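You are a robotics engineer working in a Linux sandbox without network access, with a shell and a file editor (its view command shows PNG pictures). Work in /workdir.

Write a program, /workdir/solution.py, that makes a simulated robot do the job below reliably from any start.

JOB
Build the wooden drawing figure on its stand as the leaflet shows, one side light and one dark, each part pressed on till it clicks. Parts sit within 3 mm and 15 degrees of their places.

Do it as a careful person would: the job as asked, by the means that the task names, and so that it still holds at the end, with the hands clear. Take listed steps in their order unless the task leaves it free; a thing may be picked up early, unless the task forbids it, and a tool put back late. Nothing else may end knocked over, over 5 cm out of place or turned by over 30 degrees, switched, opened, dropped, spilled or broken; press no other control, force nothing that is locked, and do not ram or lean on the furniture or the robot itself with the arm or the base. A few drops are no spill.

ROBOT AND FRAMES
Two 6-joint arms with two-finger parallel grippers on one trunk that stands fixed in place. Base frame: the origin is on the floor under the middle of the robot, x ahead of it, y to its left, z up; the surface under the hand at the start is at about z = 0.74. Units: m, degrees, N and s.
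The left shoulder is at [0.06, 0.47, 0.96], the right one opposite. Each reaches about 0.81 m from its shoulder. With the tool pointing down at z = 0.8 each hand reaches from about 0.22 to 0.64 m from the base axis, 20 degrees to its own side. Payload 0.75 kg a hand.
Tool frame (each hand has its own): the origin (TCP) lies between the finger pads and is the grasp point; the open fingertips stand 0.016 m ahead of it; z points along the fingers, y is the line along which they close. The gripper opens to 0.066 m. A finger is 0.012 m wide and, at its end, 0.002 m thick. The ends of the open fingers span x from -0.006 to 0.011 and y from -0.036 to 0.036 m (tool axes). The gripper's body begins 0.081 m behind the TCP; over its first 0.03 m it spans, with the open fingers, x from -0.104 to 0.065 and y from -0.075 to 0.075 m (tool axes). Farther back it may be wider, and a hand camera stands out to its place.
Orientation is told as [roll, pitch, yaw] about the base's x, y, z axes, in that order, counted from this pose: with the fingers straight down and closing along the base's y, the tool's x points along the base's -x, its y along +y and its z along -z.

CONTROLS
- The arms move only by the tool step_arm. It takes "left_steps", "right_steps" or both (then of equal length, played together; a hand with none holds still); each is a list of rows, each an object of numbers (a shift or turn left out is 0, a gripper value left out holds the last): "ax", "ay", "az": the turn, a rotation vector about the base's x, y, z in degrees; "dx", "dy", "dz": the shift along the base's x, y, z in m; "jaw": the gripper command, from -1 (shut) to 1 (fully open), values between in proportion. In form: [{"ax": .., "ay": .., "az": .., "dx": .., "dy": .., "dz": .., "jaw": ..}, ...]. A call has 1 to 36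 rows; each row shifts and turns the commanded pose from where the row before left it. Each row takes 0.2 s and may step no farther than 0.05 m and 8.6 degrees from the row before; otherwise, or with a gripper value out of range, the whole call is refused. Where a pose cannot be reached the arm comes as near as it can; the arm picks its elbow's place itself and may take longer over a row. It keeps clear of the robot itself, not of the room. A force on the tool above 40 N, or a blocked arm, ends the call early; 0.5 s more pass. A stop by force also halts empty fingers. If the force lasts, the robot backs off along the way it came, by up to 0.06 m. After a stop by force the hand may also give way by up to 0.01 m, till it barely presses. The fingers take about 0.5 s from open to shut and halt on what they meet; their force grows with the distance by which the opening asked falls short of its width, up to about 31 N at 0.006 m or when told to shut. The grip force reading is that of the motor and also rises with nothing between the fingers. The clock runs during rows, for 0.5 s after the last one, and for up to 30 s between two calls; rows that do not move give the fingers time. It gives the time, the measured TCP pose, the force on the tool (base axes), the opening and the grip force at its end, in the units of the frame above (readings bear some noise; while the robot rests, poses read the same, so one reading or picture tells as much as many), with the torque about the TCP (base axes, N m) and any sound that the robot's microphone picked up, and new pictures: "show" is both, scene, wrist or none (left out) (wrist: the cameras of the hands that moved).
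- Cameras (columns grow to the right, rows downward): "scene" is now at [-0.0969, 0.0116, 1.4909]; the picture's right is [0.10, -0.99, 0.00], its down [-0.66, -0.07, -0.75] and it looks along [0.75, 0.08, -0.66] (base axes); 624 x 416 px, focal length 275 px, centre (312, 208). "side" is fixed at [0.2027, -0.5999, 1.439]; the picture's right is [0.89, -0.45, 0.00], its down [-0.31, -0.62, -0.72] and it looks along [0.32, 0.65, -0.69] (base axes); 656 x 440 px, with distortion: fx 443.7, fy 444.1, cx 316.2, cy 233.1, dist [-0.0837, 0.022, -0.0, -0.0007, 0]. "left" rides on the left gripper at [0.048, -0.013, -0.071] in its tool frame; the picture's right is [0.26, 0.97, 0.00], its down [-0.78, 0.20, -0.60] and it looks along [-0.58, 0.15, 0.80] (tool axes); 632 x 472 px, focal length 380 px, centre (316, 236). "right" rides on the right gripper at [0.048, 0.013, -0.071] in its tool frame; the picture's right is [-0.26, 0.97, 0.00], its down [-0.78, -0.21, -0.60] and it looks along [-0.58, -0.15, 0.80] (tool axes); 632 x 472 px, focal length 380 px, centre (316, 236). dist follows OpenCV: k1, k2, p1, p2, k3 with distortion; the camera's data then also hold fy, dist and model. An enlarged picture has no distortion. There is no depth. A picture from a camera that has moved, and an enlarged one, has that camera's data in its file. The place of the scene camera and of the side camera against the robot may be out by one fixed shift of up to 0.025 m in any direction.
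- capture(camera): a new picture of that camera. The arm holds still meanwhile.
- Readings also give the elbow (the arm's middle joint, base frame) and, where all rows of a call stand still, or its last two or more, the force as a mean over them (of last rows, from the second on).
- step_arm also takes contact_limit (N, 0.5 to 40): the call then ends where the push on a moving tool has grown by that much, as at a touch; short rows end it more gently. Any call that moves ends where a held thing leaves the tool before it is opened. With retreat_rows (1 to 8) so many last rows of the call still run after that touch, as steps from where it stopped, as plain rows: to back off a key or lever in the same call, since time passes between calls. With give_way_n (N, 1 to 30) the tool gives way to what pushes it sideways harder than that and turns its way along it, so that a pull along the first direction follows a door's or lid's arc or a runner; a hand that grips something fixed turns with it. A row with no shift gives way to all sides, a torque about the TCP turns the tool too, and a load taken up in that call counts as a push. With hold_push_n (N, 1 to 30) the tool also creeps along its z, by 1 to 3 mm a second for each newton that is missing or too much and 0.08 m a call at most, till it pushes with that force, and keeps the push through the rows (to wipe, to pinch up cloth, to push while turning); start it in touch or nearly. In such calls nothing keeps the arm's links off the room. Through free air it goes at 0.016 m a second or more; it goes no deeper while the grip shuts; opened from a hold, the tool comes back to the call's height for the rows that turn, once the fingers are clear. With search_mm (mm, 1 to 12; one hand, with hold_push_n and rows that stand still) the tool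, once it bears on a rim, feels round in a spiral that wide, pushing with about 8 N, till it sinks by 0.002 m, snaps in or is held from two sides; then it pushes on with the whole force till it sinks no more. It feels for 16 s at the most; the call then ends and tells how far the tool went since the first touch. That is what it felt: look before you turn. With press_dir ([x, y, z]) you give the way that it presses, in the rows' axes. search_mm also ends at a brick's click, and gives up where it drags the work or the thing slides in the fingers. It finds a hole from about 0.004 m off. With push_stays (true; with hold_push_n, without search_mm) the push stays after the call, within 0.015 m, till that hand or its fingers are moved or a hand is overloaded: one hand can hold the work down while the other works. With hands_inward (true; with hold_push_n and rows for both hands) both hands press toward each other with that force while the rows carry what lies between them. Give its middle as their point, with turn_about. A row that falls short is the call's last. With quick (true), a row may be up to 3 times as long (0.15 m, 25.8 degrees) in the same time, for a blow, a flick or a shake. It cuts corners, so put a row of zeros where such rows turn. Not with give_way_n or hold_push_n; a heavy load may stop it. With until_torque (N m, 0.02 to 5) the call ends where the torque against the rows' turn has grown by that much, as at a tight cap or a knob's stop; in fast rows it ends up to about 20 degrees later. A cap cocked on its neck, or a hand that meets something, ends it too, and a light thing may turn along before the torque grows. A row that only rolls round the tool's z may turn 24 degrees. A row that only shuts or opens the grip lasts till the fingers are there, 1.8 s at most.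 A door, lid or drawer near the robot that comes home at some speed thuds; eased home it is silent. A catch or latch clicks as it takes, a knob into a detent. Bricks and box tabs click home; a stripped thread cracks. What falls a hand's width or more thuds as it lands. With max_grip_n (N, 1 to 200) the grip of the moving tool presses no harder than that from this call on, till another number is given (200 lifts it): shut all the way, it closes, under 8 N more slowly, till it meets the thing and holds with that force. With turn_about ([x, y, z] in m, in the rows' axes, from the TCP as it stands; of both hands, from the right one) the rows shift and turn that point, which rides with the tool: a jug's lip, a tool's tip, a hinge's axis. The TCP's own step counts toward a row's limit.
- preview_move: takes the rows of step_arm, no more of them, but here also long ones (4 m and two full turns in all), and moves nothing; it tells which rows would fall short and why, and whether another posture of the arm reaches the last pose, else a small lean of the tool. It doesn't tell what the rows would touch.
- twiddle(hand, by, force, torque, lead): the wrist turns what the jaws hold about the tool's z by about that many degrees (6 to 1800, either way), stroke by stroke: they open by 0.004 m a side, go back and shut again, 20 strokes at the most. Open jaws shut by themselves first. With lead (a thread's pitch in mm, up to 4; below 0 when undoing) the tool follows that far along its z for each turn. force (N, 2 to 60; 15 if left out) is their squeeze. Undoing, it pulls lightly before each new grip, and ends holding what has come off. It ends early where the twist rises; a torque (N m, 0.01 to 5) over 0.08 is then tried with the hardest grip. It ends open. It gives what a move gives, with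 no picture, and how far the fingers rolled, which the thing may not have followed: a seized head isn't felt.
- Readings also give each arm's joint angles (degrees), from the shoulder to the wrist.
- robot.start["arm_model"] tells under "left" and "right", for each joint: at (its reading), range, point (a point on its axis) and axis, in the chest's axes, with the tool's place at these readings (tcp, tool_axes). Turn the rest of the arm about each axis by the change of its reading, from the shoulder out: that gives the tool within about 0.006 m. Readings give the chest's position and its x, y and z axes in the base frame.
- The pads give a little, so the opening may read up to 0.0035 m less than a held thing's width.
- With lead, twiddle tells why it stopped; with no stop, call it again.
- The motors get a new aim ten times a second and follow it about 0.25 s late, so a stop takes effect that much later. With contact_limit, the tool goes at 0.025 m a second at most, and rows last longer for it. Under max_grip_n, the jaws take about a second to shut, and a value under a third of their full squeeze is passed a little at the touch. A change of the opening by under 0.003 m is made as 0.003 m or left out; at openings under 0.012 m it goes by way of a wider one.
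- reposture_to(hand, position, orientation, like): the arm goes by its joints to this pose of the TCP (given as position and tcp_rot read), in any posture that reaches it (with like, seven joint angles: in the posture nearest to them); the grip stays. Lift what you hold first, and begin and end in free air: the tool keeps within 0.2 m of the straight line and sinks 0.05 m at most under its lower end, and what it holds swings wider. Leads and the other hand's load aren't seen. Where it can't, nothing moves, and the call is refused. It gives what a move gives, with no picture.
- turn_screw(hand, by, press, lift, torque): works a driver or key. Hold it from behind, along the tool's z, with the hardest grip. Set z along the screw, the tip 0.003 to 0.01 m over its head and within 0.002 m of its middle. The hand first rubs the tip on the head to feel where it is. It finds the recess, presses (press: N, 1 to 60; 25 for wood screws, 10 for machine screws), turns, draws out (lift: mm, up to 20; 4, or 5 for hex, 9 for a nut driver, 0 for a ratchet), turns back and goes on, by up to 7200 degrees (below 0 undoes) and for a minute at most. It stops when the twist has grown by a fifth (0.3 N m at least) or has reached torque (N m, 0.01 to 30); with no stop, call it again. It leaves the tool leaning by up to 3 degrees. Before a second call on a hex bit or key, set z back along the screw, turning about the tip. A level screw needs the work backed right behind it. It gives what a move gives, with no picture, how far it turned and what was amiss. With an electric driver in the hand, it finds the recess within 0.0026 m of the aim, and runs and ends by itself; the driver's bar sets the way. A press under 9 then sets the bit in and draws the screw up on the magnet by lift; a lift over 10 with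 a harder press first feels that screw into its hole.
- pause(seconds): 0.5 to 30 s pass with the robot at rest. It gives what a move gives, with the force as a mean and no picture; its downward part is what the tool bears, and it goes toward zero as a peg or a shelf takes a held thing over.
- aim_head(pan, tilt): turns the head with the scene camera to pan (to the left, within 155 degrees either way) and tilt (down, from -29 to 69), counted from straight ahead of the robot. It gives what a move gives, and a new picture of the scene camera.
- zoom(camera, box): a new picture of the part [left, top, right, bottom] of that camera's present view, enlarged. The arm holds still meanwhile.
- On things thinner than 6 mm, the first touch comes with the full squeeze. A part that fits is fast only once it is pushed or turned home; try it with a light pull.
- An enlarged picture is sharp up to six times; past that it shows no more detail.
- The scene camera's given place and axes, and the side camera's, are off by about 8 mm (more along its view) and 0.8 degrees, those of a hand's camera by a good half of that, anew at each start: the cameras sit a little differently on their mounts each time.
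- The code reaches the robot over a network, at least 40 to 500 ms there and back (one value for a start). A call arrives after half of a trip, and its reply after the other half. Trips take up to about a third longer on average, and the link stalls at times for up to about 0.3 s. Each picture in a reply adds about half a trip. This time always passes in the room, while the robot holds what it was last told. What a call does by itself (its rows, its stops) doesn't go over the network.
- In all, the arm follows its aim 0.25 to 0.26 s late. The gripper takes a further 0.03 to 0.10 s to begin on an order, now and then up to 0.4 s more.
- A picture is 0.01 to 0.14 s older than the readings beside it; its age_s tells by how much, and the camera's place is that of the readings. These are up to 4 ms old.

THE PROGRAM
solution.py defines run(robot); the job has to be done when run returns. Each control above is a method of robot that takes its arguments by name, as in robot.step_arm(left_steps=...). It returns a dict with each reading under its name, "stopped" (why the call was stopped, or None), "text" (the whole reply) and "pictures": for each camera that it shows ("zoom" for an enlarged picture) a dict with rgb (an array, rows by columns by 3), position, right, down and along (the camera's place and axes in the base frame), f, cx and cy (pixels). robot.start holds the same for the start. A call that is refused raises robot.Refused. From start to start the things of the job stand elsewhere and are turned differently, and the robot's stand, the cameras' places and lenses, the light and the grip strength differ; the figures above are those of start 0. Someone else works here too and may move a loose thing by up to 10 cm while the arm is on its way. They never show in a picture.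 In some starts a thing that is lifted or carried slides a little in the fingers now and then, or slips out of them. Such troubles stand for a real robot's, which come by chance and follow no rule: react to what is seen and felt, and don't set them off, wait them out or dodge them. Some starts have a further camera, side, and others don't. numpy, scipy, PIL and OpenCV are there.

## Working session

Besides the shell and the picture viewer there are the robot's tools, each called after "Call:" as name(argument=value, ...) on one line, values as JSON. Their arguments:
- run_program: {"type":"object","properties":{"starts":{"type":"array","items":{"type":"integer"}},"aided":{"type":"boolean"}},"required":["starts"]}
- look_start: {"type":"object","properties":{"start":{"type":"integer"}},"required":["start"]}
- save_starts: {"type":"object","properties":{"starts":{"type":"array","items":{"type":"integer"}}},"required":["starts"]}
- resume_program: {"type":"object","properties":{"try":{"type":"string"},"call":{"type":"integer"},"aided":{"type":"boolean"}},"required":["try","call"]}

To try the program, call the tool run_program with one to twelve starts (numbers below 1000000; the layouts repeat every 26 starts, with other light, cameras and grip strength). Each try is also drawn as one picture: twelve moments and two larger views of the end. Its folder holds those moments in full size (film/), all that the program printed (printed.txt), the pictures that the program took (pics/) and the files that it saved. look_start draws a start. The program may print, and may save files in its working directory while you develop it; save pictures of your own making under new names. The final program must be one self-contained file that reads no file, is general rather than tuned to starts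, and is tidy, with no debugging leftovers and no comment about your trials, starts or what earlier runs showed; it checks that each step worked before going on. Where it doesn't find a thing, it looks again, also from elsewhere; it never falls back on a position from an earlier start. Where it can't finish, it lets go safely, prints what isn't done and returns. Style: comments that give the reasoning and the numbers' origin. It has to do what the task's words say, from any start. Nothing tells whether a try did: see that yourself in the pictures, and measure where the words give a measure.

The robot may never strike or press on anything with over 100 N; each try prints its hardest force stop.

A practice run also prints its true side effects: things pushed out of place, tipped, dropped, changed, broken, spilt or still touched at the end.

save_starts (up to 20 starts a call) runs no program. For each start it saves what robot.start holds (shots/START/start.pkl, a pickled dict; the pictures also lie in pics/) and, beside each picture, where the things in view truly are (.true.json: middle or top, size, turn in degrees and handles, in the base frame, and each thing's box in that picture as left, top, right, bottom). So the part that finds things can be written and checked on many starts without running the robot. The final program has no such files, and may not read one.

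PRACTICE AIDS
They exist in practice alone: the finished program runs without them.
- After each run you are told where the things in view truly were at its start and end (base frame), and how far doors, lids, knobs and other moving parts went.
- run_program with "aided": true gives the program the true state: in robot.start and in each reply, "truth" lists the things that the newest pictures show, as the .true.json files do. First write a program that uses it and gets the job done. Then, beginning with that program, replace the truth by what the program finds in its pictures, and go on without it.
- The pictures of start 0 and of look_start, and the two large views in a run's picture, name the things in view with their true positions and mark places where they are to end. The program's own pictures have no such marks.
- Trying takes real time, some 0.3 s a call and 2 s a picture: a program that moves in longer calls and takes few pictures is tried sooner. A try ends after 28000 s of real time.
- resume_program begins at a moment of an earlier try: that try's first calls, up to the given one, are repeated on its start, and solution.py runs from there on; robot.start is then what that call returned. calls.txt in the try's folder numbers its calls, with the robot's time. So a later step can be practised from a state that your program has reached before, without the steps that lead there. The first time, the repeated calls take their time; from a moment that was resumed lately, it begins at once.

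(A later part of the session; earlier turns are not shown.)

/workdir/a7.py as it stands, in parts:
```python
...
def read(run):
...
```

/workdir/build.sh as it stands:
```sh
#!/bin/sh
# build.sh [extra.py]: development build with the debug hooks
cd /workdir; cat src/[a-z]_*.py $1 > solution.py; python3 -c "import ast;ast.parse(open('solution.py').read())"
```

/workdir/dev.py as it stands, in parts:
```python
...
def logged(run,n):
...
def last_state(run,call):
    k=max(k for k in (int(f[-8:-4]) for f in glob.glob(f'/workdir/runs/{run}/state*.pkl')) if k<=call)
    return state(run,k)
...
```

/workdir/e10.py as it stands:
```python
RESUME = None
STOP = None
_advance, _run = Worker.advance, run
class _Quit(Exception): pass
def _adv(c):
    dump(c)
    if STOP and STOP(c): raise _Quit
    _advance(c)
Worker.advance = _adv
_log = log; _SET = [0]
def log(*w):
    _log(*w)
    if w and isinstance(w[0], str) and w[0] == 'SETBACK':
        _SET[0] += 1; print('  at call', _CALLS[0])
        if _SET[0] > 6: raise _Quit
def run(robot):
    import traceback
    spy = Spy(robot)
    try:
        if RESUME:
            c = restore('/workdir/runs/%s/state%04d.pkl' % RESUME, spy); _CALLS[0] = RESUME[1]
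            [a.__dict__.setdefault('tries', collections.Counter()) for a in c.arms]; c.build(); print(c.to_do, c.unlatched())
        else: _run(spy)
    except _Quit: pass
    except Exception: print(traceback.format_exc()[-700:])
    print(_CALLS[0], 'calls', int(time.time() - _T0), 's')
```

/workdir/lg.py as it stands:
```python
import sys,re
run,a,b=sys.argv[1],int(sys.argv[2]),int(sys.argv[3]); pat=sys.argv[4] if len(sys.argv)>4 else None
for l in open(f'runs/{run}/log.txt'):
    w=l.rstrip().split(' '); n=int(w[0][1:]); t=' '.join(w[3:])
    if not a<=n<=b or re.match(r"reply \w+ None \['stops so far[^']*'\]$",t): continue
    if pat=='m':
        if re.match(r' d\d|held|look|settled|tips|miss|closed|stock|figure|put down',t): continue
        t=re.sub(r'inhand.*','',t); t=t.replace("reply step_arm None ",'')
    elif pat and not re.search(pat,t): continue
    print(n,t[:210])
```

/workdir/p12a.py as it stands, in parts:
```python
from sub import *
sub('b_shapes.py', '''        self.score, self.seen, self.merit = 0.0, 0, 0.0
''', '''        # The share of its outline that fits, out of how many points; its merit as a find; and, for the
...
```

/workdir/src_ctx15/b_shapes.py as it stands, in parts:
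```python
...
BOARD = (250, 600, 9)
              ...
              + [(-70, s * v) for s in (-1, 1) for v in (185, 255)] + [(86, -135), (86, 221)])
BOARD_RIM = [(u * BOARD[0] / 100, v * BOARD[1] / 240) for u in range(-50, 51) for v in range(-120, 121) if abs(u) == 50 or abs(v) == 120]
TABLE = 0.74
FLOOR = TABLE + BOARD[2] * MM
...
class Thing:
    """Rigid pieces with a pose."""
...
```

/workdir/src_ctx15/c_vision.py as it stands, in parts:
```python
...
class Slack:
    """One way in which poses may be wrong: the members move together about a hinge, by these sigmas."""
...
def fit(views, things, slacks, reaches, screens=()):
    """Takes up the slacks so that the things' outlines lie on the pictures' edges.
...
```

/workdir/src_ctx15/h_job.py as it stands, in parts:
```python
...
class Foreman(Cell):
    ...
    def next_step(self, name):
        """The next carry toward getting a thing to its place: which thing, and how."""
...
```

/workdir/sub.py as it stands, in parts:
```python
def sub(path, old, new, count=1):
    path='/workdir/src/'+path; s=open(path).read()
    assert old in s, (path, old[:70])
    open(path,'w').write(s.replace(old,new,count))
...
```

```bash
cd /workdir && python3 - <<'E'
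from sub import *
sub('b_shapes.py','''BOARD_RIM = [(u * BOARD[0] / 100, v * BOARD[1] / 240) for u in range(-50, 51) for v in range(-120, 121) if abs(u) == 50 or abs(v) == 120]
''','''# Points along its rim, 2.5 mm apart.
BOARD_RIM = [(2.5 * u, 2.5 * v) for u in range(-50, 51) for v in range(-120, 121) if abs(u) == 50 or abs(v) == 120]
''')
E
cat > t51.py <<'E'
exec(open('dev.py').read())
log=lambda *a:None
t0=time.time();p0=time.process_time()
c=last_state('046_start93',572); c.next_step('chest')
c=last_state('046_start97',300)
for n in range(200,206):
    try:
        v,things,screens=logged('046_start97',n)
    except Exception as e: continue
    th=[Thing(a,b) for a,b in things]
    for k in range(5): fit([v],th,[Slack(th,th[0].T,2,1)],(3,2,1,1))
print(round(time.time()-t0,1),round(time.process_time()-p0,1))
E
echo single; OMP_NUM_THREADS=1 python3 t51.py; python3 t51.py
echo six1; for i in 1 2 3 4 5 6; do OMP_NUM_THREADS=1 python3 t51.py & done; wait
echo six; for i in 1 2 3 4 5 6; do python3 t51.py & done; wait
```

```text
single
six1
sixTraceback (most recent call last):
  File "/workdir/t51.py", line 10, in <module>
    th=[Thing(a,b) for a,b in things]
        ~~~~~^^^^^
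  File "/workdir/src/b_shapes.py", line 105, in __init__
    self.pieces = pieces or SHAPES[name]
                            ~~~~~~^^^^^^
KeyError: 'board'
Traceback (most recent call last):
  File "/workdir/t51.py", line 10, in <module>
    th=[Thing(a,b) for a,b in things]
        ~~~~~^^^^^
  File "/workdir/src/b_shapes.py", line 105, in __init__
    self.pieces = pieces or SHAPES[name]
                            ~~~~~~^^^^^^
KeyError: 'board'
Traceback (most recent call last):
  File "/workdir/t51.py", line 10, in <module>
    th=[Thing(a,b) for a,b in things]
        ~~~~~^^^^^
  File "/workdir/src/b_shapes.py", line 105, in __init__
    self.pieces = pieces or SHAPES[name]
                            ~~~~~~^^^^^^
KeyError: 'board'
Traceback (most recent call last):
  File "/workdir/t51.py", line 10, in <module>
    th=[Thing(a,b) for a,b in things]
        ~~~~~^^^^^
  File "/workdir/src/b_shapes.py", line 105, in __init__
    self.pieces = pieces or SHAPES[name]
                            ~~~~~~^^^^^^
KeyError: 'board'
Traceback (most recent call last):
  File "/workdir/t51.py", line 10, in <module>
    th=[Thing(a,b) for a,b in things]
        ~~~~~^^^^^
  File "/workdir/src/b_shapes.py", line 105, in __init__
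    self.pieces = pieces or SHAPES[name]
                            ~~~~~~^^^^^^
KeyError: 'board'
Traceback (most recent call last):
  File "/workdir/t51.py", line 10, in <module>
    th=[Thing(a,b) for a,b in things]
        ~~~~~^^^^^
  File "/workdir/src/b_shapes.py", line 105, in __init__
    self.pieces = pieces or SHAPES[name]
                            ~~~~~~^^^^^^
KeyError: 'board'
Traceback (most recent call last):
  File "/workdir/t51.py", line 10, in <module>
    th=[Thing(a,b) for a,b in things]
        ~~~~~^^^^^
  File "/workdir/src/b_shapes.py", line 105, in __init__
    self.pieces = pieces or SHAPES[name]
                            ~~~~~~^^^^^^
KeyError: 'board'
Traceback (most recent call last):
  File "/workdir/t51.py", line 10, in <module>
    th=[Thing(a,b) for a,b in things]
        ~~~~~^^^^^
  File "/workdir/src/b_shapes.py", line 105, in __init__
    self.pieces = pieces or SHAPES[name]
                            ~~~~~~^^^^^^
KeyError: 'board'
Traceback (most recent call last):
  File "/workdir/t51.py", line 10, in <module>
    th=[Thing(a,b) for a,b in things]
        ~~~~~^^^^^
  File "/workdir/src/b_shapes.py", line 105, in __init__
    self.pieces = pieces or SHAPES[name]
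                            ~~~~~~^^^^^^
KeyError: 'board'
Traceback (most recent call last):
  File "/workdir/t51.py", line 10, in <module>
    th=[Thing(a,b) for a,b in things]
        ~~~~~^^^^^
  File "/workdir/src/b_shapes.py", line 105, in __init__
    self.pieces = pieces or SHAPES[name]
                            ~~~~~~^^^^^^
KeyError: 'board'
Traceback (most recent call last):
  File "/workdir/t51.py", line 10, in <module>
    th=[Thing(a,b) for a,b in things]
        ~~~~~^^^^^
  File "/workdir/src/b_shapes.py", line 105, in __init__
    self.pieces = pieces or SHAPES[name]
                            ~~~~~~^^^^^^
KeyError: 'board'
Traceback (most recent call last):
  File "/workdir/t51.py", line 10, in <module>
    th=[Thing(a,b) for a,b in things]
        ~~~~~^^^^^
  File "/workdir/src/b_shapes.py", line 105, in __init__
    self.pieces = pieces or SHAPES[name]
                            ~~~~~~^^^^^^
KeyError: 'board'
Traceback (most recent call last):
  File "/workdir/t51.py", line 10, in <module>
    th=[Thing(a,b) for a,b in things]
        ~~~~~^^^^^
  File "/workdir/src/b_shapes.py", line 105, in __init__
    self.pieces = pieces or SHAPES[name]
                            ~~~~~~^^^^^^
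KeyError: 'board'
Traceback (most recent call last):
  File "/workdir/t51.py", line 10, in <module>
    th=[Thing(a,b) for a,b in things]
        ~~~~~^^^^^
  File "/workdir/src/b_shapes.py", line 105, in __init__
    self.pieces = pieces or SHAPES[name]
                            ~~~~~~^^^^^^
KeyError: 'board'
```

```bash
cd /workdir && sed -i 's/for a,b in things\]/for a,b in things if a in SHAPES]/' t51.py
echo single; OMP_NUM_THREADS=1 python3 t51.py 2>&1 | tail -1; python3 t51.py 2>&1 | tail -1
echo six1; for i in 1 2 3 4; do OMP_NUM_THREADS=1 python3 t51.py 2>&1 | tail -1 & done; wait
echo six; for i in 1 2 3 4; do python3 t51.py 2>&1 | tail -1 & done; wait
```

```text
single
IndexError: list index out of range
IndexError: list index out of range
six1
IndexError: list index out of range
IndexError: list index out of range
IndexError: list index out of range
IndexError: list index out of range
six
IndexError: list index out of range
IndexError: list index out of range
IndexError: list index out of range
IndexError: list index out of range
```

```bash
cd /workdir && sed -i 's/for k in range(5): fit/for k in range(5*bool(th)): fit/' t51.py
echo single; OMP_NUM_THREADS=1 python3 t51.py 2>&1 | tail -1; python3 t51.py 2>&1 | tail -1
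echo six1; for i in 1 2 3 4; do OMP_NUM_THREADS=1 python3 t51.py 2>&1 | tail -1 & done; wait
echo six; for i in 1 2 3 4; do python3 t51.py 2>&1 | tail -1 & done; wait
```

```text
single
8.1 7.9
7.2 7.2
six1
15.5 7.7
16.5 7.8
16.3 7.8
17.0 7.8
six
14.6 7.8
16.3 8.1
16.3 7.8
16.8 8.0
```

```bash
cd /workdir && sed -i 's/_SET\[0\] > 6/_SET[0] > 8/' e10.py && ./build.sh e10.py && python3 -c "import ast;ast.parse(open('solution.py').read())" && grep -n "^RESUME\|^STOP" solution.py; df -h . | tail -1; du -sh runs
```

```text
2877:RESUME = None
2878:STOP = None
/dev/vda        252G   29G   53G  36% /
28G	runs
```

Call:
run_program(starts=[20,21,22,23,24,25,119,104,105,106,107,108])

```text
start 20: the program ran to its end; ended at 409 s after 253 calls; force stops 8, the hardest at 43 N; side effects: figure stand is still touched; figure light foot is still touched; picture: runs/048_start20/film.png
truly, at the start (base frame, m): weighted figure stand middle [0.512, 0.02, 0.83], turned -90.0 degrees; light foot middle [0.466, 0.348, 0.749], turned -123.0 degrees; light shin middle [0.485, 0.247, 0.757], turned 40.0 degrees; light thigh middle [0.375, 0.307, 0.759], turned -138.0 degrees; dark foot middle [0.406, -0.109, 0.758], turned -170.0 degrees; dark shin middle [0.421, -0.222, 0.757], turned -133.0 degrees; dark thigh middle [0.471, -0.321, 0.75], turned 163.0 degrees; hips middle [0.637, -0.021, 0.755], turned 78.0 degrees; chest middle [0.334, -0.045, 0.757], turned -123.0 degrees; head middle [0.577, 0.24, 0.772], turned -90.0 degrees; light upper arm middle [0.56, 0.099, 0.757], turned -162.0 degrees; light forearm middle [0.654, 0.216, 0.746], turned 127.0 degrees; light hand middle [0.442, 0.294, 0.755], turned 89.0 degrees; dark upper arm middle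 [0.461, -0.078, 0.757], turned 178.0 degrees; dark forearm middle [0.52, -0.142, 0.755], turned 39.0 degrees; dark hand middle [0.344, 0.101, 0.746], turned -34.0 degrees
truly, at the end (base frame, m): weighted figure stand middle [0.378, 0.173, 0.834], turned 138.0 degrees; light foot middle [0.399, 0.171, 0.784], turned 136.0 degrees; light shin middle [0.486, 0.247, 0.757], turned 40.0 degrees; light thigh middle [0.376, 0.306, 0.759], turned -138.0 degrees; dark foot middle [0.422, -0.134, 0.761], turned 177.0 degrees; dark shin middle [0.421, -0.223, 0.757], turned -130.0 degrees; dark thigh middle [0.471, -0.321, 0.75], turned 163.0 degrees; hips middle [0.638, -0.02, 0.755], turned 80.0 degrees; chest middle [0.375, -0.359, 0.755], turned 119.0 degrees; head middle [0.578, 0.239, 0.772], turned -90.0 degrees; light upper arm middle [0.561, 0.098, 0.757], turned -162.0 degrees; light forearm middle [0.654, 0.216, 0.746], turned 127.0 degrees; light hand middle [0.442, 0.293, 0.755], turned 89.0 degrees; dark upper arm middle [0.462, -0.078, 0.757], turned 178.0 degrees; dark forearm middle [0.521, -0.143, 0.755], turned 39.0 degrees; dark hand middle [0.344, 0.101, 0.746], turned -34.0 degrees
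Setback at the light foot: the light foot doesn't go down its pin.
  at call 172
Setback at the light foot: the left arm was stopped (stopped in row 5 (left hand): the force on the tool passed its limit at 40 N (the readings are from after the stop); the commanded pose is now the measured one).
  at call 183
Setback at the light foot: the left arm was stopped (stopped in row 4 (left hand): the force on the tool passed its limit at 40 N (the readings are from after the stop); the commanded pose is now the measured one).
  at call 193
Setback at the light foot: the left arm was stopped (stopped in row 4 (left hand): the force on the tool passed its limit at 40 N (the readings are from after the stop); the commanded pose is now the measured one).
  at call 203
Setback at the light foot: the left arm was stopped (stopped in row 5 (left hand): the force on the tool passed its limit at 43 N (the readings are from after the stop); the commanded pose is now the measured one).
  at call 213
Setback at the light foot: the left arm was stopped (stopped in row 5 (left hand): the force on the tool passed its limit at 41 N (the readings are from after the stop); the commanded pose is now the measured one).
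  at call 223
Setback at the light foot: the left arm was stopped (stopped in row 5 (left hand): the force on the tool passed its limit at 40 N (the readings are from after the stop); the commanded pose is now the measured one).
  at call 233
Setback at the light foot: the left arm was stopped (stopped in row 5 (left hand): the force on the tool passed its limit at 43 N (the readings are from after the stop); the commanded pose is now the measured one).
  at call 243
Setback at the light foot: the left arm was stopped (stopped in row 5 (left hand): the force on the tool passed its limit at 42 N (the readings are from after the stop); the commanded pose is now the measured one).
  at call 253
253 calls 1215 s

start 21: the program ran to its end; ended at 1908 s after 1347 calls; force stops 0; side effects: none; picture: runs/048_start21/film.png
truly, at the start (base frame, m): weighted figure stand middle [0.604, -0.158, 0.826], turned 89.0 degrees; light foot middle [0.293, 0.018, 0.749], turned -176.0 degrees; light shin middle [0.29, 0.269, 0.749], turned -84.0 degrees; light thigh middle [0.414, 0.38, 0.75], turned 80.0 degrees; dark foot middle [0.427, -0.059, 0.758], turned -119.0 degrees; dark shin middle [0.342, -0.098, 0.757], turned -75.0 degrees; dark thigh middle [0.3, -0.261, 0.75], turned -125.0 degrees; hips middle [0.589, 0.033, 0.757], turned 160.0 degrees; chest middle [0.483, -0.268, 0.759], turned -173.0 degrees; head middle [0.536, 0.275, 0.772], turned -91.0 degrees; light upper arm middle [0.568, 0.14, 0.757], turned -20.0 degrees; light forearm middle [0.326, 0.367, 0.746], turned 143.0 degrees; light hand middle [0.39, 0.3, 0.755], turned 133.0 degrees; dark upper arm middle [0.437, -0.158, 0.757], turned 8.0 degrees; dark forearm middle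 [0.385, 0.005, 0.755], turned -90.0 degrees; dark hand middle [0.516, -0.12, 0.755], turned 110.0 degrees
truly, at the end (base frame, m): weighted figure stand middle [0.471, 0.032, 0.83], turned -88.0 degrees; light foot middle [0.46, 0.05, 0.781], turned -87.0 degrees; light shin middle [0.471, 0.051, 0.817], turned 92.0 degrees; light thigh middle [0.471, 0.051, 0.876], turned 24.0 degrees; dark foot middle [0.462, 0.012, 0.781], turned -87.0 degrees; dark shin middle [0.472, 0.013, 0.817], turned -77.0 degrees; dark thigh middle [0.472, 0.013, 0.876], turned -63.0 degrees; hips middle [0.471, 0.032, 0.924], turned 93.0 degrees; chest middle [0.471, 0.032, 0.972], turned -88.0 degrees; head middle [0.471, 0.032, 1.024], turned -104.0 degrees; light upper arm middle [0.47, 0.069, 1.024], turned 34.0 degrees; light forearm middle [0.47, 0.069, 1.066], turned -126.0 degrees; light hand middle [0.47, 0.069, 1.098], turned 94.0 degrees; dark upper arm middle [0.473, -0.005, 1.024], turned -64.0 degrees; dark forearm middle [0.473, -0.005, 1.066], turned -106.0 degrees; dark hand middle [0.473, -0.005, 1.098], turned -88.0 degrees
Setback at the light upper arm: the left arm was stopped (stopped in row 2 (left hand): the held thing left the tool; the commanded pose is now the measured one).
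  at call 691
Setback at the light hand: the light hand and its seat don't show where they should.
  at call 1062
Setback at the dark hand: the right arm was stopped (stopped in row 4 (right hand): the held thing left the tool; the commanded pose is now the measured one).
  at call 1262
The figure is built; every part was heard to click.
1347 calls 3961 s

start 22: the program ran to its end; ended at 1345 s after 954 calls; force stops 0; side effects: none; picture: runs/048_start22/film.png
truly, at the start (base frame, m): weighted figure stand middle [0.586, 0.037, 0.827], turned -89.0 degrees; light foot middle [0.587, 0.194, 0.749], turned 131.0 degrees; light shin middle [0.359, 0.258, 0.757], turned -24.0 degrees; light thigh middle [0.588, 0.355, 0.755], turned -49.0 degrees; dark foot middle [0.4, -0.161, 0.758], turned 119.0 degrees; dark shin middle [0.375, -0.039, 0.757], turned 19.0 degrees; dark thigh middle [0.483, -0.265, 0.75], turned -85.0 degrees; hips middle [0.354, 0.116, 0.764], turned -174.0 degrees; chest middle [0.511, -0.153, 0.764], turned 139.0 degrees; head middle [0.527, 0.29, 0.772], turned -90.0 degrees; light upper arm middle [0.491, 0.391, 0.75], turned 20.0 degrees; light forearm middle [0.59, 0.248, 0.746], turned 85.0 degrees; light hand middle [0.418, 0.383, 0.749], turned 26.0 degrees; dark upper arm middle [0.416, -0.039, 0.757], turned 61.0 degrees; dark forearm middle [0.38, -0.078, 0.755], turned 55.0 degrees; dark hand middle [0.292, -0.116, 0.746], turned -83.0 degrees
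truly, at the end (base frame, m): weighted figure stand middle [0.451, 0.028, 0.83], turned -81.0 degrees; light foot middle [0.438, 0.045, 0.781], turned -80.0 degrees; light shin middle [0.448, 0.047, 0.817], turned 102.0 degrees; light thigh middle [0.448, 0.047, 0.876], turned 75.0 degrees; dark foot middle [0.444, 0.008, 0.781], turned -80.0 degrees; dark shin middle [0.454, 0.009, 0.817], turned -76.0 degrees; dark thigh middle [0.454, 0.009, 0.876], turned -73.0 degrees; hips middle [0.451, 0.028, 0.924], turned 100.0 degrees; chest middle [0.451, 0.028, 0.972], turned -80.0 degrees; head middle [0.451, 0.028, 1.024], turned -79.0 degrees; light upper arm middle [0.445, 0.065, 1.024], turned 72.0 degrees; light forearm middle [0.445, 0.065, 1.066], turned 76.0 degrees; light hand middle [0.445, 0.065, 1.098], turned 98.0 degrees; dark upper arm middle [0.457, -0.008, 1.024], turned -67.0 degrees; dark forearm middle [0.457, -0.008, 1.066], turned -108.0 degrees; dark hand middle [0.457, -0.008, 1.098], turned 97.0 degrees
Setback at the light hand: the left arm was stopped (stopped in row 2 (left hand): the held thing left the tool; the commanded pose is now the measured one).
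  at call 790
The figure is built; every part was heard to click.
954 calls 3072 s

start 23: the program ran to its end; ended at 1489 s after 994 calls; force stops 0; side effects: none; picture: runs/048_start23/film.png
truly, at the start (base frame, m): weighted figure stand middle [0.438, 0.114, 0.83], turned -19.0 degrees; light foot middle [0.433, 0.428, 0.749], turned 64.0 degrees; light shin middle [0.396, 0.253, 0.757], turned 29.0 degrees; light thigh middle [0.576, 0.381, 0.75], turned -126.0 degrees; dark foot middle [0.381, -0.076, 0.758], turned 142.0 degrees; dark shin middle [0.444, -0.026, 0.757], turned 80.0 degrees; dark thigh middle [0.25, -0.109, 0.75], turned -25.0 degrees; hips middle [0.573, 0.136, 0.755], turned -144.0 degrees; chest middle [0.559, -0.148, 0.76], turned 123.0 degrees; head middle [0.505, 0.281, 0.772], turned -90.0 degrees; light upper arm middle [0.57, -0.056, 0.748], turned 152.0 degrees; light forearm middle [0.619, 0.254, 0.746], turned 50.0 degrees; light hand middle [0.321, 0.366, 0.748], turned -81.0 degrees; dark upper arm middle [0.454, -0.1, 0.757], turned 166.0 degrees; dark forearm middle [0.447, -0.164, 0.755], turned 8.0 degrees; dark hand middle [0.397, -0.248, 0.75], turned 136.0 degrees
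truly, at the end (base frame, m): weighted figure stand middle [0.394, 0.042, 0.83], turned -91.0 degrees; light foot middle [0.384, 0.061, 0.781], turned -92.0 degrees; light shin middle [0.394, 0.061, 0.817], turned 74.0 degrees; light thigh middle [0.394, 0.061, 0.876], turned 14.0 degrees; dark foot middle [0.384, 0.023, 0.781], turned -92.0 degrees; dark shin middle [0.394, 0.023, 0.817], turned -76.0 degrees; dark thigh middle [0.394, 0.023, 0.876], turned 145.0 degrees; hips middle [0.394, 0.042, 0.924], turned 93.0 degrees; chest middle [0.394, 0.042, 0.972], turned -90.0 degrees; head middle [0.394, 0.042, 1.024], turned -102.0 degrees; light upper arm middle [0.394, 0.079, 1.024], turned 167.0 degrees; light forearm middle [0.394, 0.079, 1.066], turned 105.0 degrees; light hand middle [0.394, 0.079, 1.098], turned 93.0 degrees; dark upper arm middle [0.394, 0.005, 1.024], turned -105.0 degrees; dark forearm middle [0.394, 0.005, 1.066], turned -73.0 degrees; dark hand middle [0.394, 0.005, 1.098], turned 90.0 degrees
Setback at the stand: the right arm was stopped (stopped in row 7 (right hand): the held thing left the tool; the commanded pose is now the measured one).
  at call 21
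Setback at the hips: the left arm was stopped (stopped in row 6 (left hand): the held thing left the tool; the commanded pose is now the measured one).
  at call 475
Setback at the hips: the left arm was stopped (stopped in row 4 (left hand): the held thing left the tool; the commanded pose is now the measured one).
  at call 477
The figure is built; every part was heard to click.
994 calls 3176 s

start 24: the program ran to its end; ended at 943 s after 544 calls; force stops 0; side effects: none; picture: runs/048_start24/film.png
truly, at the start (base frame, m): weighted figure stand middle [0.343, 0.003, 0.827], turned 11.0 degrees; light foot middle [0.33, -0.246, 0.749], turned 168.0 degrees; light shin middle [0.323, 0.163, 0.748], turned -136.0 degrees; light thigh middle [0.537, 0.12, 0.759], turned 84.0 degrees; dark foot middle [0.519, -0.131, 0.758], turned 8.0 degrees; dark shin middle [0.418, -0.115, 0.757], turned -108.0 degrees; dark thigh middle [0.346, -0.139, 0.754], turned -115.0 degrees; hips middle [0.652, 0.053, 0.755], turned -157.0 degrees; chest middle [0.638, -0.239, 0.757], turned -162.0 degrees; head middle [0.577, 0.14, 0.772], turned -90.0 degrees; light upper arm middle [0.413, 0.24, 0.748], turned -133.0 degrees; light forearm middle [0.425, 0.19, 0.755], turned -111.0 degrees; light hand middle [0.622, 0.199, 0.751], turned 44.0 degrees; dark upper arm middle [0.387, -0.226, 0.757], turned 170.0 degrees; dark forearm middle [0.463, -0.228, 0.755], turned 89.0 degrees; dark hand middle [0.535, -0.171, 0.755], turned -172.0 degrees
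truly, at the end (base frame, m): weighted figure stand middle [0.433, 0.006, 0.83], turned -87.0 degrees; light foot middle [0.421, 0.024, 0.781], turned -88.0 degrees; light shin middle [0.432, 0.025, 0.817], turned -103.0 degrees; light thigh middle [0.432, 0.025, 0.876], turned 109.0 degrees; dark foot middle [0.423, -0.014, 0.781], turned -89.0 degrees; dark shin middle [0.433, -0.013, 0.817], turned -102.0 degrees; dark thigh middle [0.433, -0.013, 0.876], turned -121.0 degrees; hips middle [0.652, 0.053, 0.755], turned -157.0 degrees; chest middle [0.638, -0.239, 0.757], turned -163.0 degrees; head middle [0.577, 0.14, 0.772], turned -90.0 degrees; light upper arm middle [0.413, 0.24, 0.748], turned -133.0 degrees; light forearm middle [0.425, 0.19, 0.755], turned -110.0 degrees; light hand middle [0.473, 0.273, 0.746], turned 152.0 degrees; dark upper arm middle [0.387, -0.226, 0.757], turned 170.0 degrees; dark forearm middle [0.463, -0.227, 0.755], turned 89.0 degrees; dark hand middle [0.535, -0.171, 0.755], turned -172.0 degrees
Setback at the hips: no hand can take the hips.
  at call 462
Setback at the hips: no hand can take the hips.
  at call 474
Setback at the hips: no hand can take the hips.
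  at call 484
Setback at the hips: no hand can take the hips.
  at call 494
Setback at the hips: no hand can take the hips.
  at call 504
Setback at the hips: no hand can take the hips.
  at call 514
Setback at the hips: no hand can take the hips.
  at call 524
Setback at the hips: no hand can take the hips.
  at call 534
Setback at the hips: no hand can take the hips.
  at call 544
544 calls 2316 s

start 25: the program ran to its end; ended at 1770 s after 1014 calls; force stops 0; side effects: none; picture: runs/048_start25/film.png
truly, at the start (base frame, m): weighted figure stand middle [0.491, -0.074, 0.83], turned -58.0 degrees; light foot middle [0.411, 0.034, 0.758], turned -145.0 degrees; light shin middle [0.305, 0.07, 0.748], turned 180.0 degrees; light thigh middle [0.617, 0.112, 0.75], turned 73.0 degrees; dark foot middle [0.354, -0.19, 0.758], turned -103.0 degrees; dark shin middle [0.361, -0.271, 0.757], turned 63.0 degrees; dark thigh middle [0.515, -0.309, 0.759], turned 63.0 degrees; hips middle [0.527, 0.045, 0.769], turned -90.0 degrees; chest middle [0.295, -0.043, 0.756], turned 166.0 degrees; head middle [0.527, 0.14, 0.772], turned -90.0 degrees; light upper arm middle [0.605, -0.053, 0.748], turned 62.0 degrees; light forearm middle [0.425, 0.23, 0.752], turned 36.0 degrees; light hand middle [0.382, 0.2, 0.755], turned 162.0 degrees; dark upper arm middle [0.415, -0.289, 0.757], turned 30.0 degrees; dark forearm middle [0.439, -0.209, 0.755], turned 36.0 degrees; dark hand middle [0.332, -0.332, 0.755], turned 62.0 degrees
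truly, at the end (base frame, m): weighted figure stand middle [0.416, -0.015, 0.83], turned -89.0 degrees; light foot middle [0.406, 0.003, 0.781], turned -89.0 degrees; light shin middle [0.416, 0.004, 0.817], turned 39.0 degrees; light thigh middle [0.416, 0.004, 0.876], turned 104.0 degrees; dark foot middle [0.406, -0.034, 0.781], turned -92.0 degrees; dark shin middle [0.417, -0.034, 0.817], turned -105.0 degrees; dark thigh middle [0.417, -0.034, 0.876], turned -106.0 degrees; hips middle [0.416, -0.015, 0.924], turned -89.0 degrees; chest middle [0.416, -0.015, 0.972], turned -89.0 degrees; head middle [0.416, -0.015, 1.024], turned -105.0 degrees; light upper arm middle [0.416, 0.022, 1.024], turned 107.0 degrees; light forearm middle [0.416, 0.022, 1.066], turned 41.0 degrees; light hand middle [0.416, 0.022, 1.098], turned 93.0 degrees; dark upper arm middle [0.417, -0.052, 1.024], turned -103.0 degrees; dark forearm middle [0.417, -0.052, 1.066], turned -73.0 degrees; dark hand middle [0.417, -0.052, 1.098], turned 91.0 degrees
The figure is built; every part was heard to click.
1014 calls 3495 s

start 119: the program ran to its end; ended at 1835 s after 1035 calls; force stops 0; side effects: none; picture: runs/048_start119/film.png
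truly, at the start (base frame, m): weighted figure stand middle [0.543, 0.115, 0.83], turned 162.0 degrees; light foot middle [0.282, 0.14, 0.749], turned -111.0 degrees; light shin middle [0.279, 0.289, 0.748], turned -23.0 degrees; light thigh middle [0.421, 0.369, 0.759], turned -68.0 degrees; dark foot middle [0.471, 0.012, 0.758], turned -53.0 degrees; dark shin middle [0.405, -0.046, 0.757], turned -63.0 degrees; dark thigh middle [0.555, -0.222, 0.75], turned 135.0 degrees; hips middle [0.614, 0.22, 0.755], turned 23.0 degrees; chest middle [0.426, -0.219, 0.755], turned 134.0 degrees; head middle [0.533, 0.332, 0.772], turned -90.0 degrees; light upper arm middle [0.397, 0.175, 0.757], turned 49.0 degrees; light forearm middle [0.58, 0.386, 0.752], turned -29.0 degrees; light hand middle [0.288, 0.387, 0.746], turned 46.0 degrees; dark upper arm middle [0.38, 0.065, 0.757], turned -52.0 degrees; dark forearm middle [0.462, -0.049, 0.755], turned -57.0 degrees; dark hand middle [0.583, 0.018, 0.747], turned -174.0 degrees
truly, at the end (base frame, m): weighted figure stand middle [0.47, 0.067, 0.83], turned -88.0 degrees; light foot middle [0.459, 0.085, 0.781], turned -88.0 degrees; light shin middle [0.469, 0.086, 0.817], turned -13.0 degrees; light thigh middle [0.469, 0.086, 0.876], turned 108.0 degrees; dark foot middle [0.461, 0.048, 0.781], turned -89.0 degrees; dark shin middle [0.471, 0.048, 0.817], turned -106.0 degrees; dark thigh middle [0.471, 0.048, 0.876], turned 72.0 degrees; hips middle [0.47, 0.067, 0.924], turned 91.0 degrees; chest middle [0.47, 0.067, 0.972], turned -87.0 degrees; head middle [0.47, 0.067, 1.024], turned -87.0 degrees; light upper arm middle [0.468, 0.104, 1.024], turned 99.0 degrees; light forearm middle [0.468, 0.104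, 1.066], turned 108.0 degrees; light hand middle [0.468, 0.104, 1.098], turned 94.0 degrees; dark upper arm middle [0.472, 0.03, 1.024], turned -72.0 degrees; dark forearm middle [0.472, 0.03, 1.066], turned -23.0 degrees; dark hand middle [0.472, 0.03, 1.098], turned 91.0 degrees
Setback at the light foot: the light foot sits too far askew in the fingers.
  at call 223
The figure is built; every part was heard to click.
1035 calls 3972 s

start 104: the program ran to its end; ended at 1820 s after 1067 calls; force stops 0; side effects: none; picture: runs/048_start104/film.png
truly, at the start (base frame, m): weighted figure stand middle [0.429, 0.042, 0.83], turned -4.0 degrees; light foot middle [0.331, 0.053, 0.758], turned 141.0 degrees; light shin middle [0.421, 0.201, 0.757], turned 92.0 degrees; light thigh middle [0.516, 0.306, 0.759], turned -137.0 degrees; dark foot middle [0.402, -0.054, 0.758], turned -41.0 degrees; dark shin middle [0.375, -0.212, 0.757], turned 57.0 degrees; dark thigh middle [0.362, -0.314, 0.75], turned -137.0 degrees; hips middle [0.59, 0.074, 0.756], turned 18.0 degrees; chest middle [0.585, -0.201, 0.76], turned -49.0 degrees; head middle [0.527, 0.24, 0.772], turned -90.0 degrees; light upper arm middle [0.341, 0.36, 0.748], turned 51.0 degrees; light forearm middle [0.477, 0.22, 0.755], turned 61.0 degrees; light hand middle [0.575, 0.325, 0.746], turned 73.0 degrees; dark upper arm middle [0.457, -0.132, 0.757], turned 116.0 degrees; dark forearm middle [0.408, -0.161, 0.755], turned 128.0 degrees; dark hand middle [0.328, -0.255, 0.755], turned -14.0 degrees
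truly, at the end (base frame, m): weighted figure stand middle [0.429, -0.004, 0.83], turned -88.0 degrees; light foot middle [0.418, 0.015, 0.781], turned -91.0 degrees; light shin middle [0.429, 0.015, 0.817], turned 72.0 degrees; light thigh middle [0.429, 0.015, 0.876], turned 77.0 degrees; dark foot middle [0.42, -0.024, 0.781], turned -87.0 degrees; dark shin middle [0.43, -0.023, 0.817], turned -73.0 degrees; dark thigh middle [0.43, -0.023, 0.876], turned -75.0 degrees; hips middle [0.429, -0.004, 0.924], turned 91.0 degrees; chest middle [0.429, -0.004, 0.972], turned -87.0 degrees; head middle [0.429, -0.004, 1.024], turned -105.0 degrees; light upper arm middle [0.427, 0.033, 1.024], turned 76.0 degrees; light forearm middle [0.427, 0.033, 1.066], turned 83.0 degrees; light hand middle [0.427, 0.033, 1.098], turned 93.0 degrees; dark upper arm middle [0.431, -0.041, 1.024], turned -100.0 degrees; dark forearm middle [0.431, -0.041, 1.066], turned -72.0 degrees; dark hand middle [0.431, -0.041, 1.098], turned 92.0 degrees
Setback at the dark foot: the dark foot doesn't find its pin.
  at call 351
The figure is built; every part was heard to click.
1067 calls 3794 s

start 105: the program ran to its end; ended at 1939 s after 1103 calls; force stops 0; side effects: none; picture: runs/048_start105/film.png
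truly, at the start (base frame, m): weighted figure stand middle [0.462, 0.02, 0.83], turned -90.0 degrees; light foot middle [0.602, -0.057, 0.749], turned 177.0 degrees; light shin middle [0.313, 0.248, 0.756], turned -180.0 degrees; light thigh middle [0.614, 0.214, 0.75], turned 100.0 degrees; dark foot middle [0.365, -0.057, 0.758], turned 86.0 degrees; dark shin middle [0.404, -0.12, 0.757], turned 61.0 degrees; dark thigh middle [0.477, -0.13, 0.759], turned 100.0 degrees; hips middle [0.416, 0.152, 0.764], turned 145.0 degrees; chest middle [0.311, -0.029, 0.762], turned -87.0 degrees; head middle [0.527, 0.24, 0.772], turned -90.0 degrees; light upper arm middle [0.569, 0.08, 0.757], turned -1.0 degrees; light forearm middle [0.391, 0.291, 0.755], turned -10.0 degrees; light hand middle [0.459, 0.243, 0.755], turned 8.0 degrees; dark upper arm middle [0.406, -0.073, 0.757], turned 96.0 degrees; dark forearm middle [0.468, -0.092, 0.755], turned -66.0 degrees; dark hand middle [0.54, -0.182, 0.755], turned 100.0 degrees
truly, at the end (base frame, m): weighted figure stand middle [0.463, 0.021, 0.83], turned -90.0 degrees; light foot middle [0.453, 0.04, 0.781], turned -91.0 degrees; light shin middle [0.463, 0.04, 0.817], turned 96.0 degrees; light thigh middle [0.463, 0.04, 0.876], turned 108.0 degrees; dark foot middle [0.453, 0.002, 0.781], turned -90.0 degrees; dark shin middle [0.463, 0.002, 0.817], turned -68.0 degrees; dark thigh middle [0.463, 0.002, 0.876], turned -107.0 degrees; hips middle [0.463, 0.021, 0.924], turned 90.0 degrees; chest middle [0.463, 0.021, 0.972], turned -90.0 degrees; head middle [0.463, 0.021, 1.024], turned -74.0 degrees; light upper arm middle [0.464, 0.058, 1.024], turned 92.0 degrees; light forearm middle [0.464, 0.058,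 1.066], turned 76.0 degrees; light hand middle [0.464, 0.058, 1.098], turned 100.0 degrees; dark upper arm middle [0.463, -0.016, 1.024], turned -73.0 degrees; dark forearm middle [0.463, -0.016, 1.066], turned -120.0 degrees; dark hand middle [0.463, -0.016, 1.098], turned 91.0 degrees
The figure is built; every part was heard to click.
1103 calls 4071 s

start 106: the program ran to its end; ended at 1351 s after 564 calls; force stops 0; side effects: none; picture: runs/048_start106/film.png
truly, at the start (base frame, m): weighted figure stand middle [0.629, -0.102, 0.828], turned 177.0 degrees; light foot middle [0.39, 0.455, 0.749], turned -170.0 degrees; light shin middle [0.446, 0.364, 0.757], turned -5.0 degrees; light thigh middle [0.507, 0.345, 0.759], turned -89.0 degrees; dark foot middle [0.482, -0.113, 0.758], turned 69.0 degrees; dark shin middle [0.401, -0.077, 0.757], turned 83.0 degrees; dark thigh middle [0.545, 0.057, 0.759], turned -28.0 degrees; hips middle [0.644, 0.125, 0.755], turned 175.0 degrees; chest middle [0.404, 0.115, 0.764], turned 106.0 degrees; head middle [0.577, 0.34, 0.772], turned -90.0 degrees; light upper arm middle [0.667, 0.22, 0.748], turned 22.0 degrees; light forearm middle [0.665, 0.354, 0.746], turned 176.0 degrees; light hand middle [0.62, 0.389, 0.753], turned -95.0 degrees; dark upper arm middle [0.498, 0.093, 0.757], turned -70.0 degrees; dark forearm middle [0.467, -0.027, 0.755], turned 53.0 degrees; dark hand middle [0.44, -0.237, 0.746], turned 123.0 degrees
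truly, at the end (base frame, m): weighted figure stand middle [0.629, -0.102, 0.828], turned 177.0 degrees; light foot middle [0.39, 0.455, 0.749], turned -170.0 degrees; light shin middle [0.446, 0.364, 0.757], turned -5.0 degrees; light thigh middle [0.507, 0.345, 0.759], turned -89.0 degrees; dark foot middle [0.482, -0.113, 0.758], turned 69.0 degrees; dark shin middle [0.401, -0.077, 0.757], turned 83.0 degrees; dark thigh middle [0.336, 0.192, 0.75], turned 4.0 degrees; hips middle [0.423, 0.242, 0.764], turned 33.0 degrees; chest middle [0.537, 0.181, 0.785], turned 33.0 degrees; head middle [0.577, 0.34, 0.772], turned -90.0 degrees; light upper arm middle [0.667, 0.22, 0.748], turned 22.0 degrees; light forearm middle [0.665, 0.354, 0.746], turned 176.0 degrees; light hand middle [0.62, 0.389, 0.753], turned -92.0 degrees; dark upper arm middle [0.498, 0.093, 0.757], turned -70.0 degrees; dark forearm middle [0.456, 0.181, 0.755], turned 111.0 degrees; dark hand middle [0.44, -0.237, 0.746], turned 123.0 degrees
Not done: stand, light foot, dark foot, light shin, dark shin, light thigh, dark thigh, hips, chest, head, light upper arm, dark upper arm, light forearm, dark forearm, light hand, dark hand
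564 calls 2899 s

start 107: the program ran to its end; ended at 2346 s after 1214 calls; force stops 0; side effects: none; picture: runs/048_start107/film.png
truly, at the start (base frame, m): weighted figure stand middle [0.458, 0.042, 0.83], turned 71.0 degrees; light foot middle [0.335, 0.02, 0.749], turned 92.0 degrees; light shin middle [0.381, 0.181, 0.757], turned -168.0 degrees; light thigh middle [0.461, 0.278, 0.759], turned 104.0 degrees; dark foot middle [0.434, -0.086, 0.758], turned 76.0 degrees; dark shin middle [0.409, -0.139, 0.757], turned 133.0 degrees; dark thigh middle [0.319, -0.056, 0.75], turned -34.0 degrees; hips middle [0.628, 0.124, 0.76], turned 25.0 degrees; chest middle [0.592, -0.199, 0.764], turned -13.0 degrees; head middle [0.577, 0.24, 0.772], turned -90.0 degrees; light upper arm middle [0.651, -0.043, 0.748], turned 122.0 degrees; light forearm middle [0.64, 0.194, 0.746], turned -74.0 degrees; light hand middle [0.408, 0.294, 0.755], turned 162.0 degrees; dark upper arm middle [0.481, -0.204, 0.757], turned 147.0 degrees; dark forearm middle [0.462, -0.162, 0.755], turned 131.0 degrees; dark hand middle [0.552, -0.265, 0.755], turned -147.0 degrees
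truly, at the end (base frame, m): weighted figure stand middle [0.434, 0.001, 0.83], turned -88.0 degrees; light foot middle [0.423, 0.019, 0.781], turned -87.0 degrees; light shin middle [0.433, 0.02, 0.817], turned 73.0 degrees; light thigh middle [0.433, 0.02, 0.876], turned 110.0 degrees; dark foot middle [0.424, -0.019, 0.781], turned -86.0 degrees; dark shin middle [0.434, -0.018, 0.817], turned -104.0 degrees; dark thigh middle [0.434, -0.018, 0.876], turned -116.0 degrees; hips middle [0.434, 0.001, 0.924], turned 91.0 degrees; chest middle [0.434, 0.001, 0.972], turned -89.0 degrees; head middle [0.434, 0.001, 1.024], turned -103.0 degrees; light upper arm middle [0.433, 0.038, 1.024], turned 157.0 degrees; light forearm middle [0.433, 0.038, 1.066], turned 103.0 degrees; light hand middle [0.433, 0.038, 1.098], turned 93.0 degrees; dark upper arm middle [0.434, -0.036, 1.024], turned -83.0 degrees; dark forearm middle [0.434, -0.036, 1.066], turned -57.0 degrees; dark hand middle [0.434, -0.036, 1.098], turned 91.0 degrees
Setback at the dark foot: the dark foot sits too far askew in the fingers.
  at call 417
Setback at the light forearm: the left arm was stopped (stopped in row 2 (left hand): the held thing left the tool; the commanded pose is now the measured one).
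  at call 969
The figure is built. Pressed home and seen to be so, though no click was heard: dark foot
1214 calls 4483 s

start 108: the program ran to its end; ended at 1395 s after 900 calls; force stops 0; side effects: none; picture: runs/048_start108/film.png
truly, at the start (base frame, m): weighted figure stand middle [0.462, 0.07, 0.83], turned -90.0 degrees; light foot middle [0.348, 0.091, 0.758], turned -30.0 degrees; light shin middle [0.276, 0.313, 0.749], turned 112.0 degrees; light thigh middle [0.461, 0.21, 0.759], turned 131.0 degrees; dark foot middle [0.364, -0.023, 0.758], turned -10.0 degrees; dark shin middle [0.358, -0.073, 0.757], turned 19.0 degrees; dark thigh middle [0.324, -0.189, 0.759], turned 162.0 degrees; hips middle [0.562, 0.096, 0.764], turned 89.0 degrees; chest middle [0.442, -0.283, 0.755], turned 171.0 degrees; head middle [0.527, 0.29, 0.772], turned -90.0 degrees; light upper arm middle [0.587, 0.017, 0.748], turned -50.0 degrees; light forearm middle [0.412, 0.322, 0.755], turned -14.0 degrees; light hand middle [0.349, 0.346, 0.755], turned 24.0 degrees; dark upper arm middle [0.428, -0.046, 0.757], turned -46.0 degrees; dark forearm middle [0.467, -0.099, 0.755], turned -2.0 degrees; dark hand middle [0.61, 0.095, 0.746], turned 132.0 degrees
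truly, at the end (base frame, m): weighted figure stand middle [0.463, 0.07, 0.83], turned -90.0 degrees; light foot middle [0.453, 0.089, 0.781], turned -91.0 degrees; light shin middle [0.463, 0.089, 0.817], turned 72.0 degrees; light thigh middle [0.463, 0.089, 0.876], turned 103.0 degrees; dark foot middle [0.453, 0.051, 0.781], turned -89.0 degrees; dark shin middle [0.463, 0.051, 0.817], turned -72.0 degrees; dark thigh middle [0.463, 0.051, 0.876], turned -100.0 degrees; hips middle [0.463, 0.07, 0.924], turned 92.0 degrees; chest middle [0.463, 0.07, 0.972], turned -90.0 degrees; head middle [0.463, 0.07, 1.024], turned -104.0 degrees; light upper arm middle [0.463, 0.107, 1.024], turned 64.0 degrees; light forearm middle [0.463, 0.107, 1.066], turned 107.0 degrees; light hand middle [0.463, 0.107, 1.098], turned 101.0 degrees; dark upper arm middle [0.463, 0.033, 1.024], turned -94.0 degrees; dark forearm middle [0.463, 0.033, 1.066], turned -29.0 degrees; dark hand middle [0.463, 0.033, 1.098], turned 91.0 degrees
The figure is built; every part was heard to click.
900 calls 2909 s
```

```bash
cd /workdir && python3 lg.py 048_start20 0 200 | cut -c1-230 | tail -90
```

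```text
82 look left d024 daha:0.91 st:0.64 liupar:0.89 lifo:0.87 bo:0.89 [3.5 4.5 3.5] [-1.0 3.9 1.9]
84 look left d025 daha:0.83 lifo:0.90 bo:0.85 [4.8 5.6 4.6] [-1.2 3.3 2.1]
86 look left d026 daha:0.80 lifo:0.86 bo:0.79 [4.9 5.4 4.4] [-1.3 3.5 2.2]
89 miss [0.6 -1.0 1.5] [-0.4 0.3 0.0] tips 1.86 lean [-0.0 0.0 0.0]
90 closed 5 43.50 43.35
91 closed 200 42.90 43.35
93 held d027 lifo:0.81 [0.6 0.0 -0.5] [-0.7 1.0 -0.7] 42.90 1
95 look left d028 he:0.86 lish:0.55 liupar:0.62 [6.4 0.8 1.9] [0.7 -1.2 3.2]
97 look left d029 he:0.92 lish:0.36 liupar:0.32 [6.8 1.1 2.0] [0.7 -1.2 3.2]
98 put down 1 [1.3 -0.5 0.6] [-5.1 5.7 10.5]
102 look left d030 he:0.95 lish:0.74 liha:0.79 liupar:0.69 lifo:0.87 [6.3 1.3 2.4] [0.6 -1.0 3.4]
102 shoves 166.09 []
102 STEP light foot left 7.47 True False [0.0 0.0] True [6.0 -0.1 -8.0] [8.0 -0.1 6.0]
105 look left d031 daha:0.77 lish:0.91 liha:0.95 lifo:0.84 bo:0.85 [-0.4 3.4 -0.2] [-1.7 -0.1 2.8]
107 look left d032 daha:0.79 lish:0.90 liha:0.90 lifo:0.85 bo:0.80 [-0.7 2.9 -0.3] [-1.5 0.3 2.5]
109 look left d033 lish:0.92 lifo:0.84 bo:0.80 [-0.8 2.9 -0.1] [-1.4 0.7 2.0]
110 miss [1.5 1.8 0.4] [0.1 0.2 -0.0] tips 2.01 lean [0.0 -0.0 0.0]
111 closed 5 17.30 17.44
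112 closed 200 17.00 17.44
114 held d034 lifo:0.80 [1.1 0.1 -0.3] [-2.5 -2.2 0.7] 17.00 1
115 figure d035 st:0.80 None 0.80 [515.0 24.2 749.1] [0.0 -0.0 -90.4]
118 look left d036 st:0.82 dafa:0.76 liupar:0.77 bo:0.35 [7.9 3.4 -1.5] [0.7 1.5 3.6]
121 look right d037 daupar:0.49 st:0.63 hi:0.54 dafa:0.36 [19.8 0.5 12.7] [0.1 -4.3 1.3]
122 held d038 lifo:0.66 [-0.1 0.1 0.0] [-0.1 -0.4 -0.1] 17.00 1
124 hypotheses [-0.0 -0.0 -0.0] 11.97
124 hypotheses [-0.0 0.0 0.0] 174.84
124 hypotheses [-0.6 1.3 2.0] 441.61 441.58
124  d039 st:0.74 lifo:0.68
124  d040 st:0.74 lifo:0.68
124  d041 st:0.74 lifo:0.68
124 sight [5.0 -24.6 52.5] [1.3 0.8 -0.1] off [7.0 3.8 -1.4] [1.1 1.8 3.0] site [515.5 23.7 749.3] [-0.0 -0.0 -90.6]
128 held d042 lifo:0.50 [-0.1 -0.0 0.1] [0.1 -0.2 -0.2] 17.00 1
130 hypotheses [0.0 0.0 0.0] 410.73
130  d043 st:0.86 lifo:0.62
130  d044 st:0.86 lifo:0.62
130  d045 st:0.86 lifo:0.62
130 sight [0.9 -0.1 14.4] [-0.1 2.2 1.9] off [7.3 3.6 -1.6] [1.3 1.5 3.0] site [515.5 24.0 749.3] [0.0 -0.1 -90.6]
138 settled False True 2.36
139 held d046 lifo:0.52 [-0.0 0.0 0.1] [-0.1 0.0 0.1] 17.00 1
141 hypotheses [0.0 0.0 0.0] 403.22
141  d047 st:0.85 lifo:0.56
141  d048 st:0.85 lifo:0.56
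141  d049 st:0.85 lifo:0.56
141 sight [2.1 0.5 13.0] [0.0 -0.2 0.1] off [7.1 3.4 -1.7] [1.3 1.2 2.9] site [515.5 24.2 749.3] [0.0 -0.1 -90.7]
142 settled True False 0.98
143 dip [0.9 0.3 6.8] [-0.3 1.0 3.2]
144 down [0.1 0.3 1.6] [-7.2 10.6 4.8]
145 held d050 lifo:0.42 [0.0 0.0 0.2] [-0.1 0.1 0.1] 17.00 1
147 hypotheses [0.7 -0.4 -0.5] 313.61
147  d051 st:0.80 lifo:0.51
147  d052 st:0.80 lifo:0.51
147  d053 st:0.80 lifo:0.51
147 sight [-0.4 -0.2 0.9] [-1.7 1.0 -1.1] off [7.6 4.0 -1.8] [1.3 1.2 3.1] site [515.4 24.4 749.3] [0.0 -0.0 -90.6]
149 push 3 [0.4 1.0 0.0] [-6.0 7.0 8.2] 17.00
150 push 6 [0.6 1.1 -0.0] [-4.6 3.9 13.2] 17.00
151 reply step_arm None ['heard: snap']
151 push 9 [0.7 1.2 -0.4] [-7.4 9.3 16.2] 17.00
152 reply step_arm None ['heard: pop']
152 eased [0.7 1.3 0.0] [-2.1 2.4 3.9]
153 held d054 lifo:0.38 [-0.1 0.1 0.1] [-0.0 -0.4 -0.1] 17.00 10
155 hypotheses [0.0 0.0 0.0] 321.90
155  d055 st:0.81 lifo:0.49
155  d056 st:0.81 lifo:0.49
155  d057 st:0.81 lifo:0.49
155 sight [0.1 0.3 0.2] [0.2 0.4 -0.6] off [7.4 4.2 -1.5] [1.0 1.3 3.6] site [515.6 24.4 749.3] [0.0 -0.0 -90.6]
163 held d058 lifo:0.49 [1.5 0.5 2.8] [-3.2 -13.8 -0.7] 17.00 10
165 hypotheses [-0.0 -0.0 -0.0] 32.07
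165 hypotheses [-0.0 0.0 0.0] 189.66
165 hypotheses [0.0 0.0 0.0] 347.47
165  d059 st:0.83 lifo:0.47
165  d060 st:0.83 lifo:0.47
165  d061 st:0.83 lifo:0.47
165 sight [1.3 -1.0 -3.9] [-8.2 -3.9 -2.1] off [7.6 4.6 -1.8] [0.9 1.3 3.7] site [515.7 24.5 749.3] [0.1 -0.0 -90.5]
166 eased [1.6 0.0 -3.6] [2.2 -2.4 1.6]
167 held d062 lifo:0.55 [0.0 0.0 0.0] [0.1 -0.1 -0.1] 17.00 1
169 hypotheses [0.0 0.0 0.0] 325.83
169  d063 st:0.82 lifo:0.49
169  d064 st:0.82 lifo:0.49
169  d065 st:0.82 lifo:0.49
169 sight [1.2 -0.9 -3.6] [-7.3 -3.7 -2.0] off [7.4 4.7 -1.8] [0.9 1.3 3.7] site [515.6 24.6 749.2] [0.1 -0.0 -90.5]
172 SETBACK the light foot doesn't go down its pin
180 look left d066  [1.0 5.5 0.1] [-1.9 0.2 2.5]
182 look left d067  [1.0 5.5 0.1] [-1.9 0.2 2.5]
183 reply step_arm stopped in row 5 (left hand): the force on the tool passed its limit at 40 N (the readings are from after the stop); the commanded pose is now the measured one ['stops so far: 1, the hardest at 4
183 SETBACK the left arm was stopped (stopped in row 5 (left hand): the force on the tool passed its limit at 40 N (the readings are from after the stop); the commanded pose is now the measured one)
190 look left d068  [1.0 5.5 0.1] [-1.9 0.2 2.5]
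192 look left d069  [1.0 5.5 0.1] [-1.9 0.2 2.5]
193 reply step_arm stopped in row 4 (left hand): the force on the tool passed its limit at 40 N (the readings are from after the stop); the commanded pose is now the measured one ['stops so far: 2, the hardest at 4
193 SETBACK the left arm was stopped (stopped in row 4 (left hand): the force on the tool passed its limit at 40 N (the readings are from after the stop); the commanded pose is now the measured one)
200 look left d070  [1.0 5.5 0.1] [-1.9 0.2 2.5]
```

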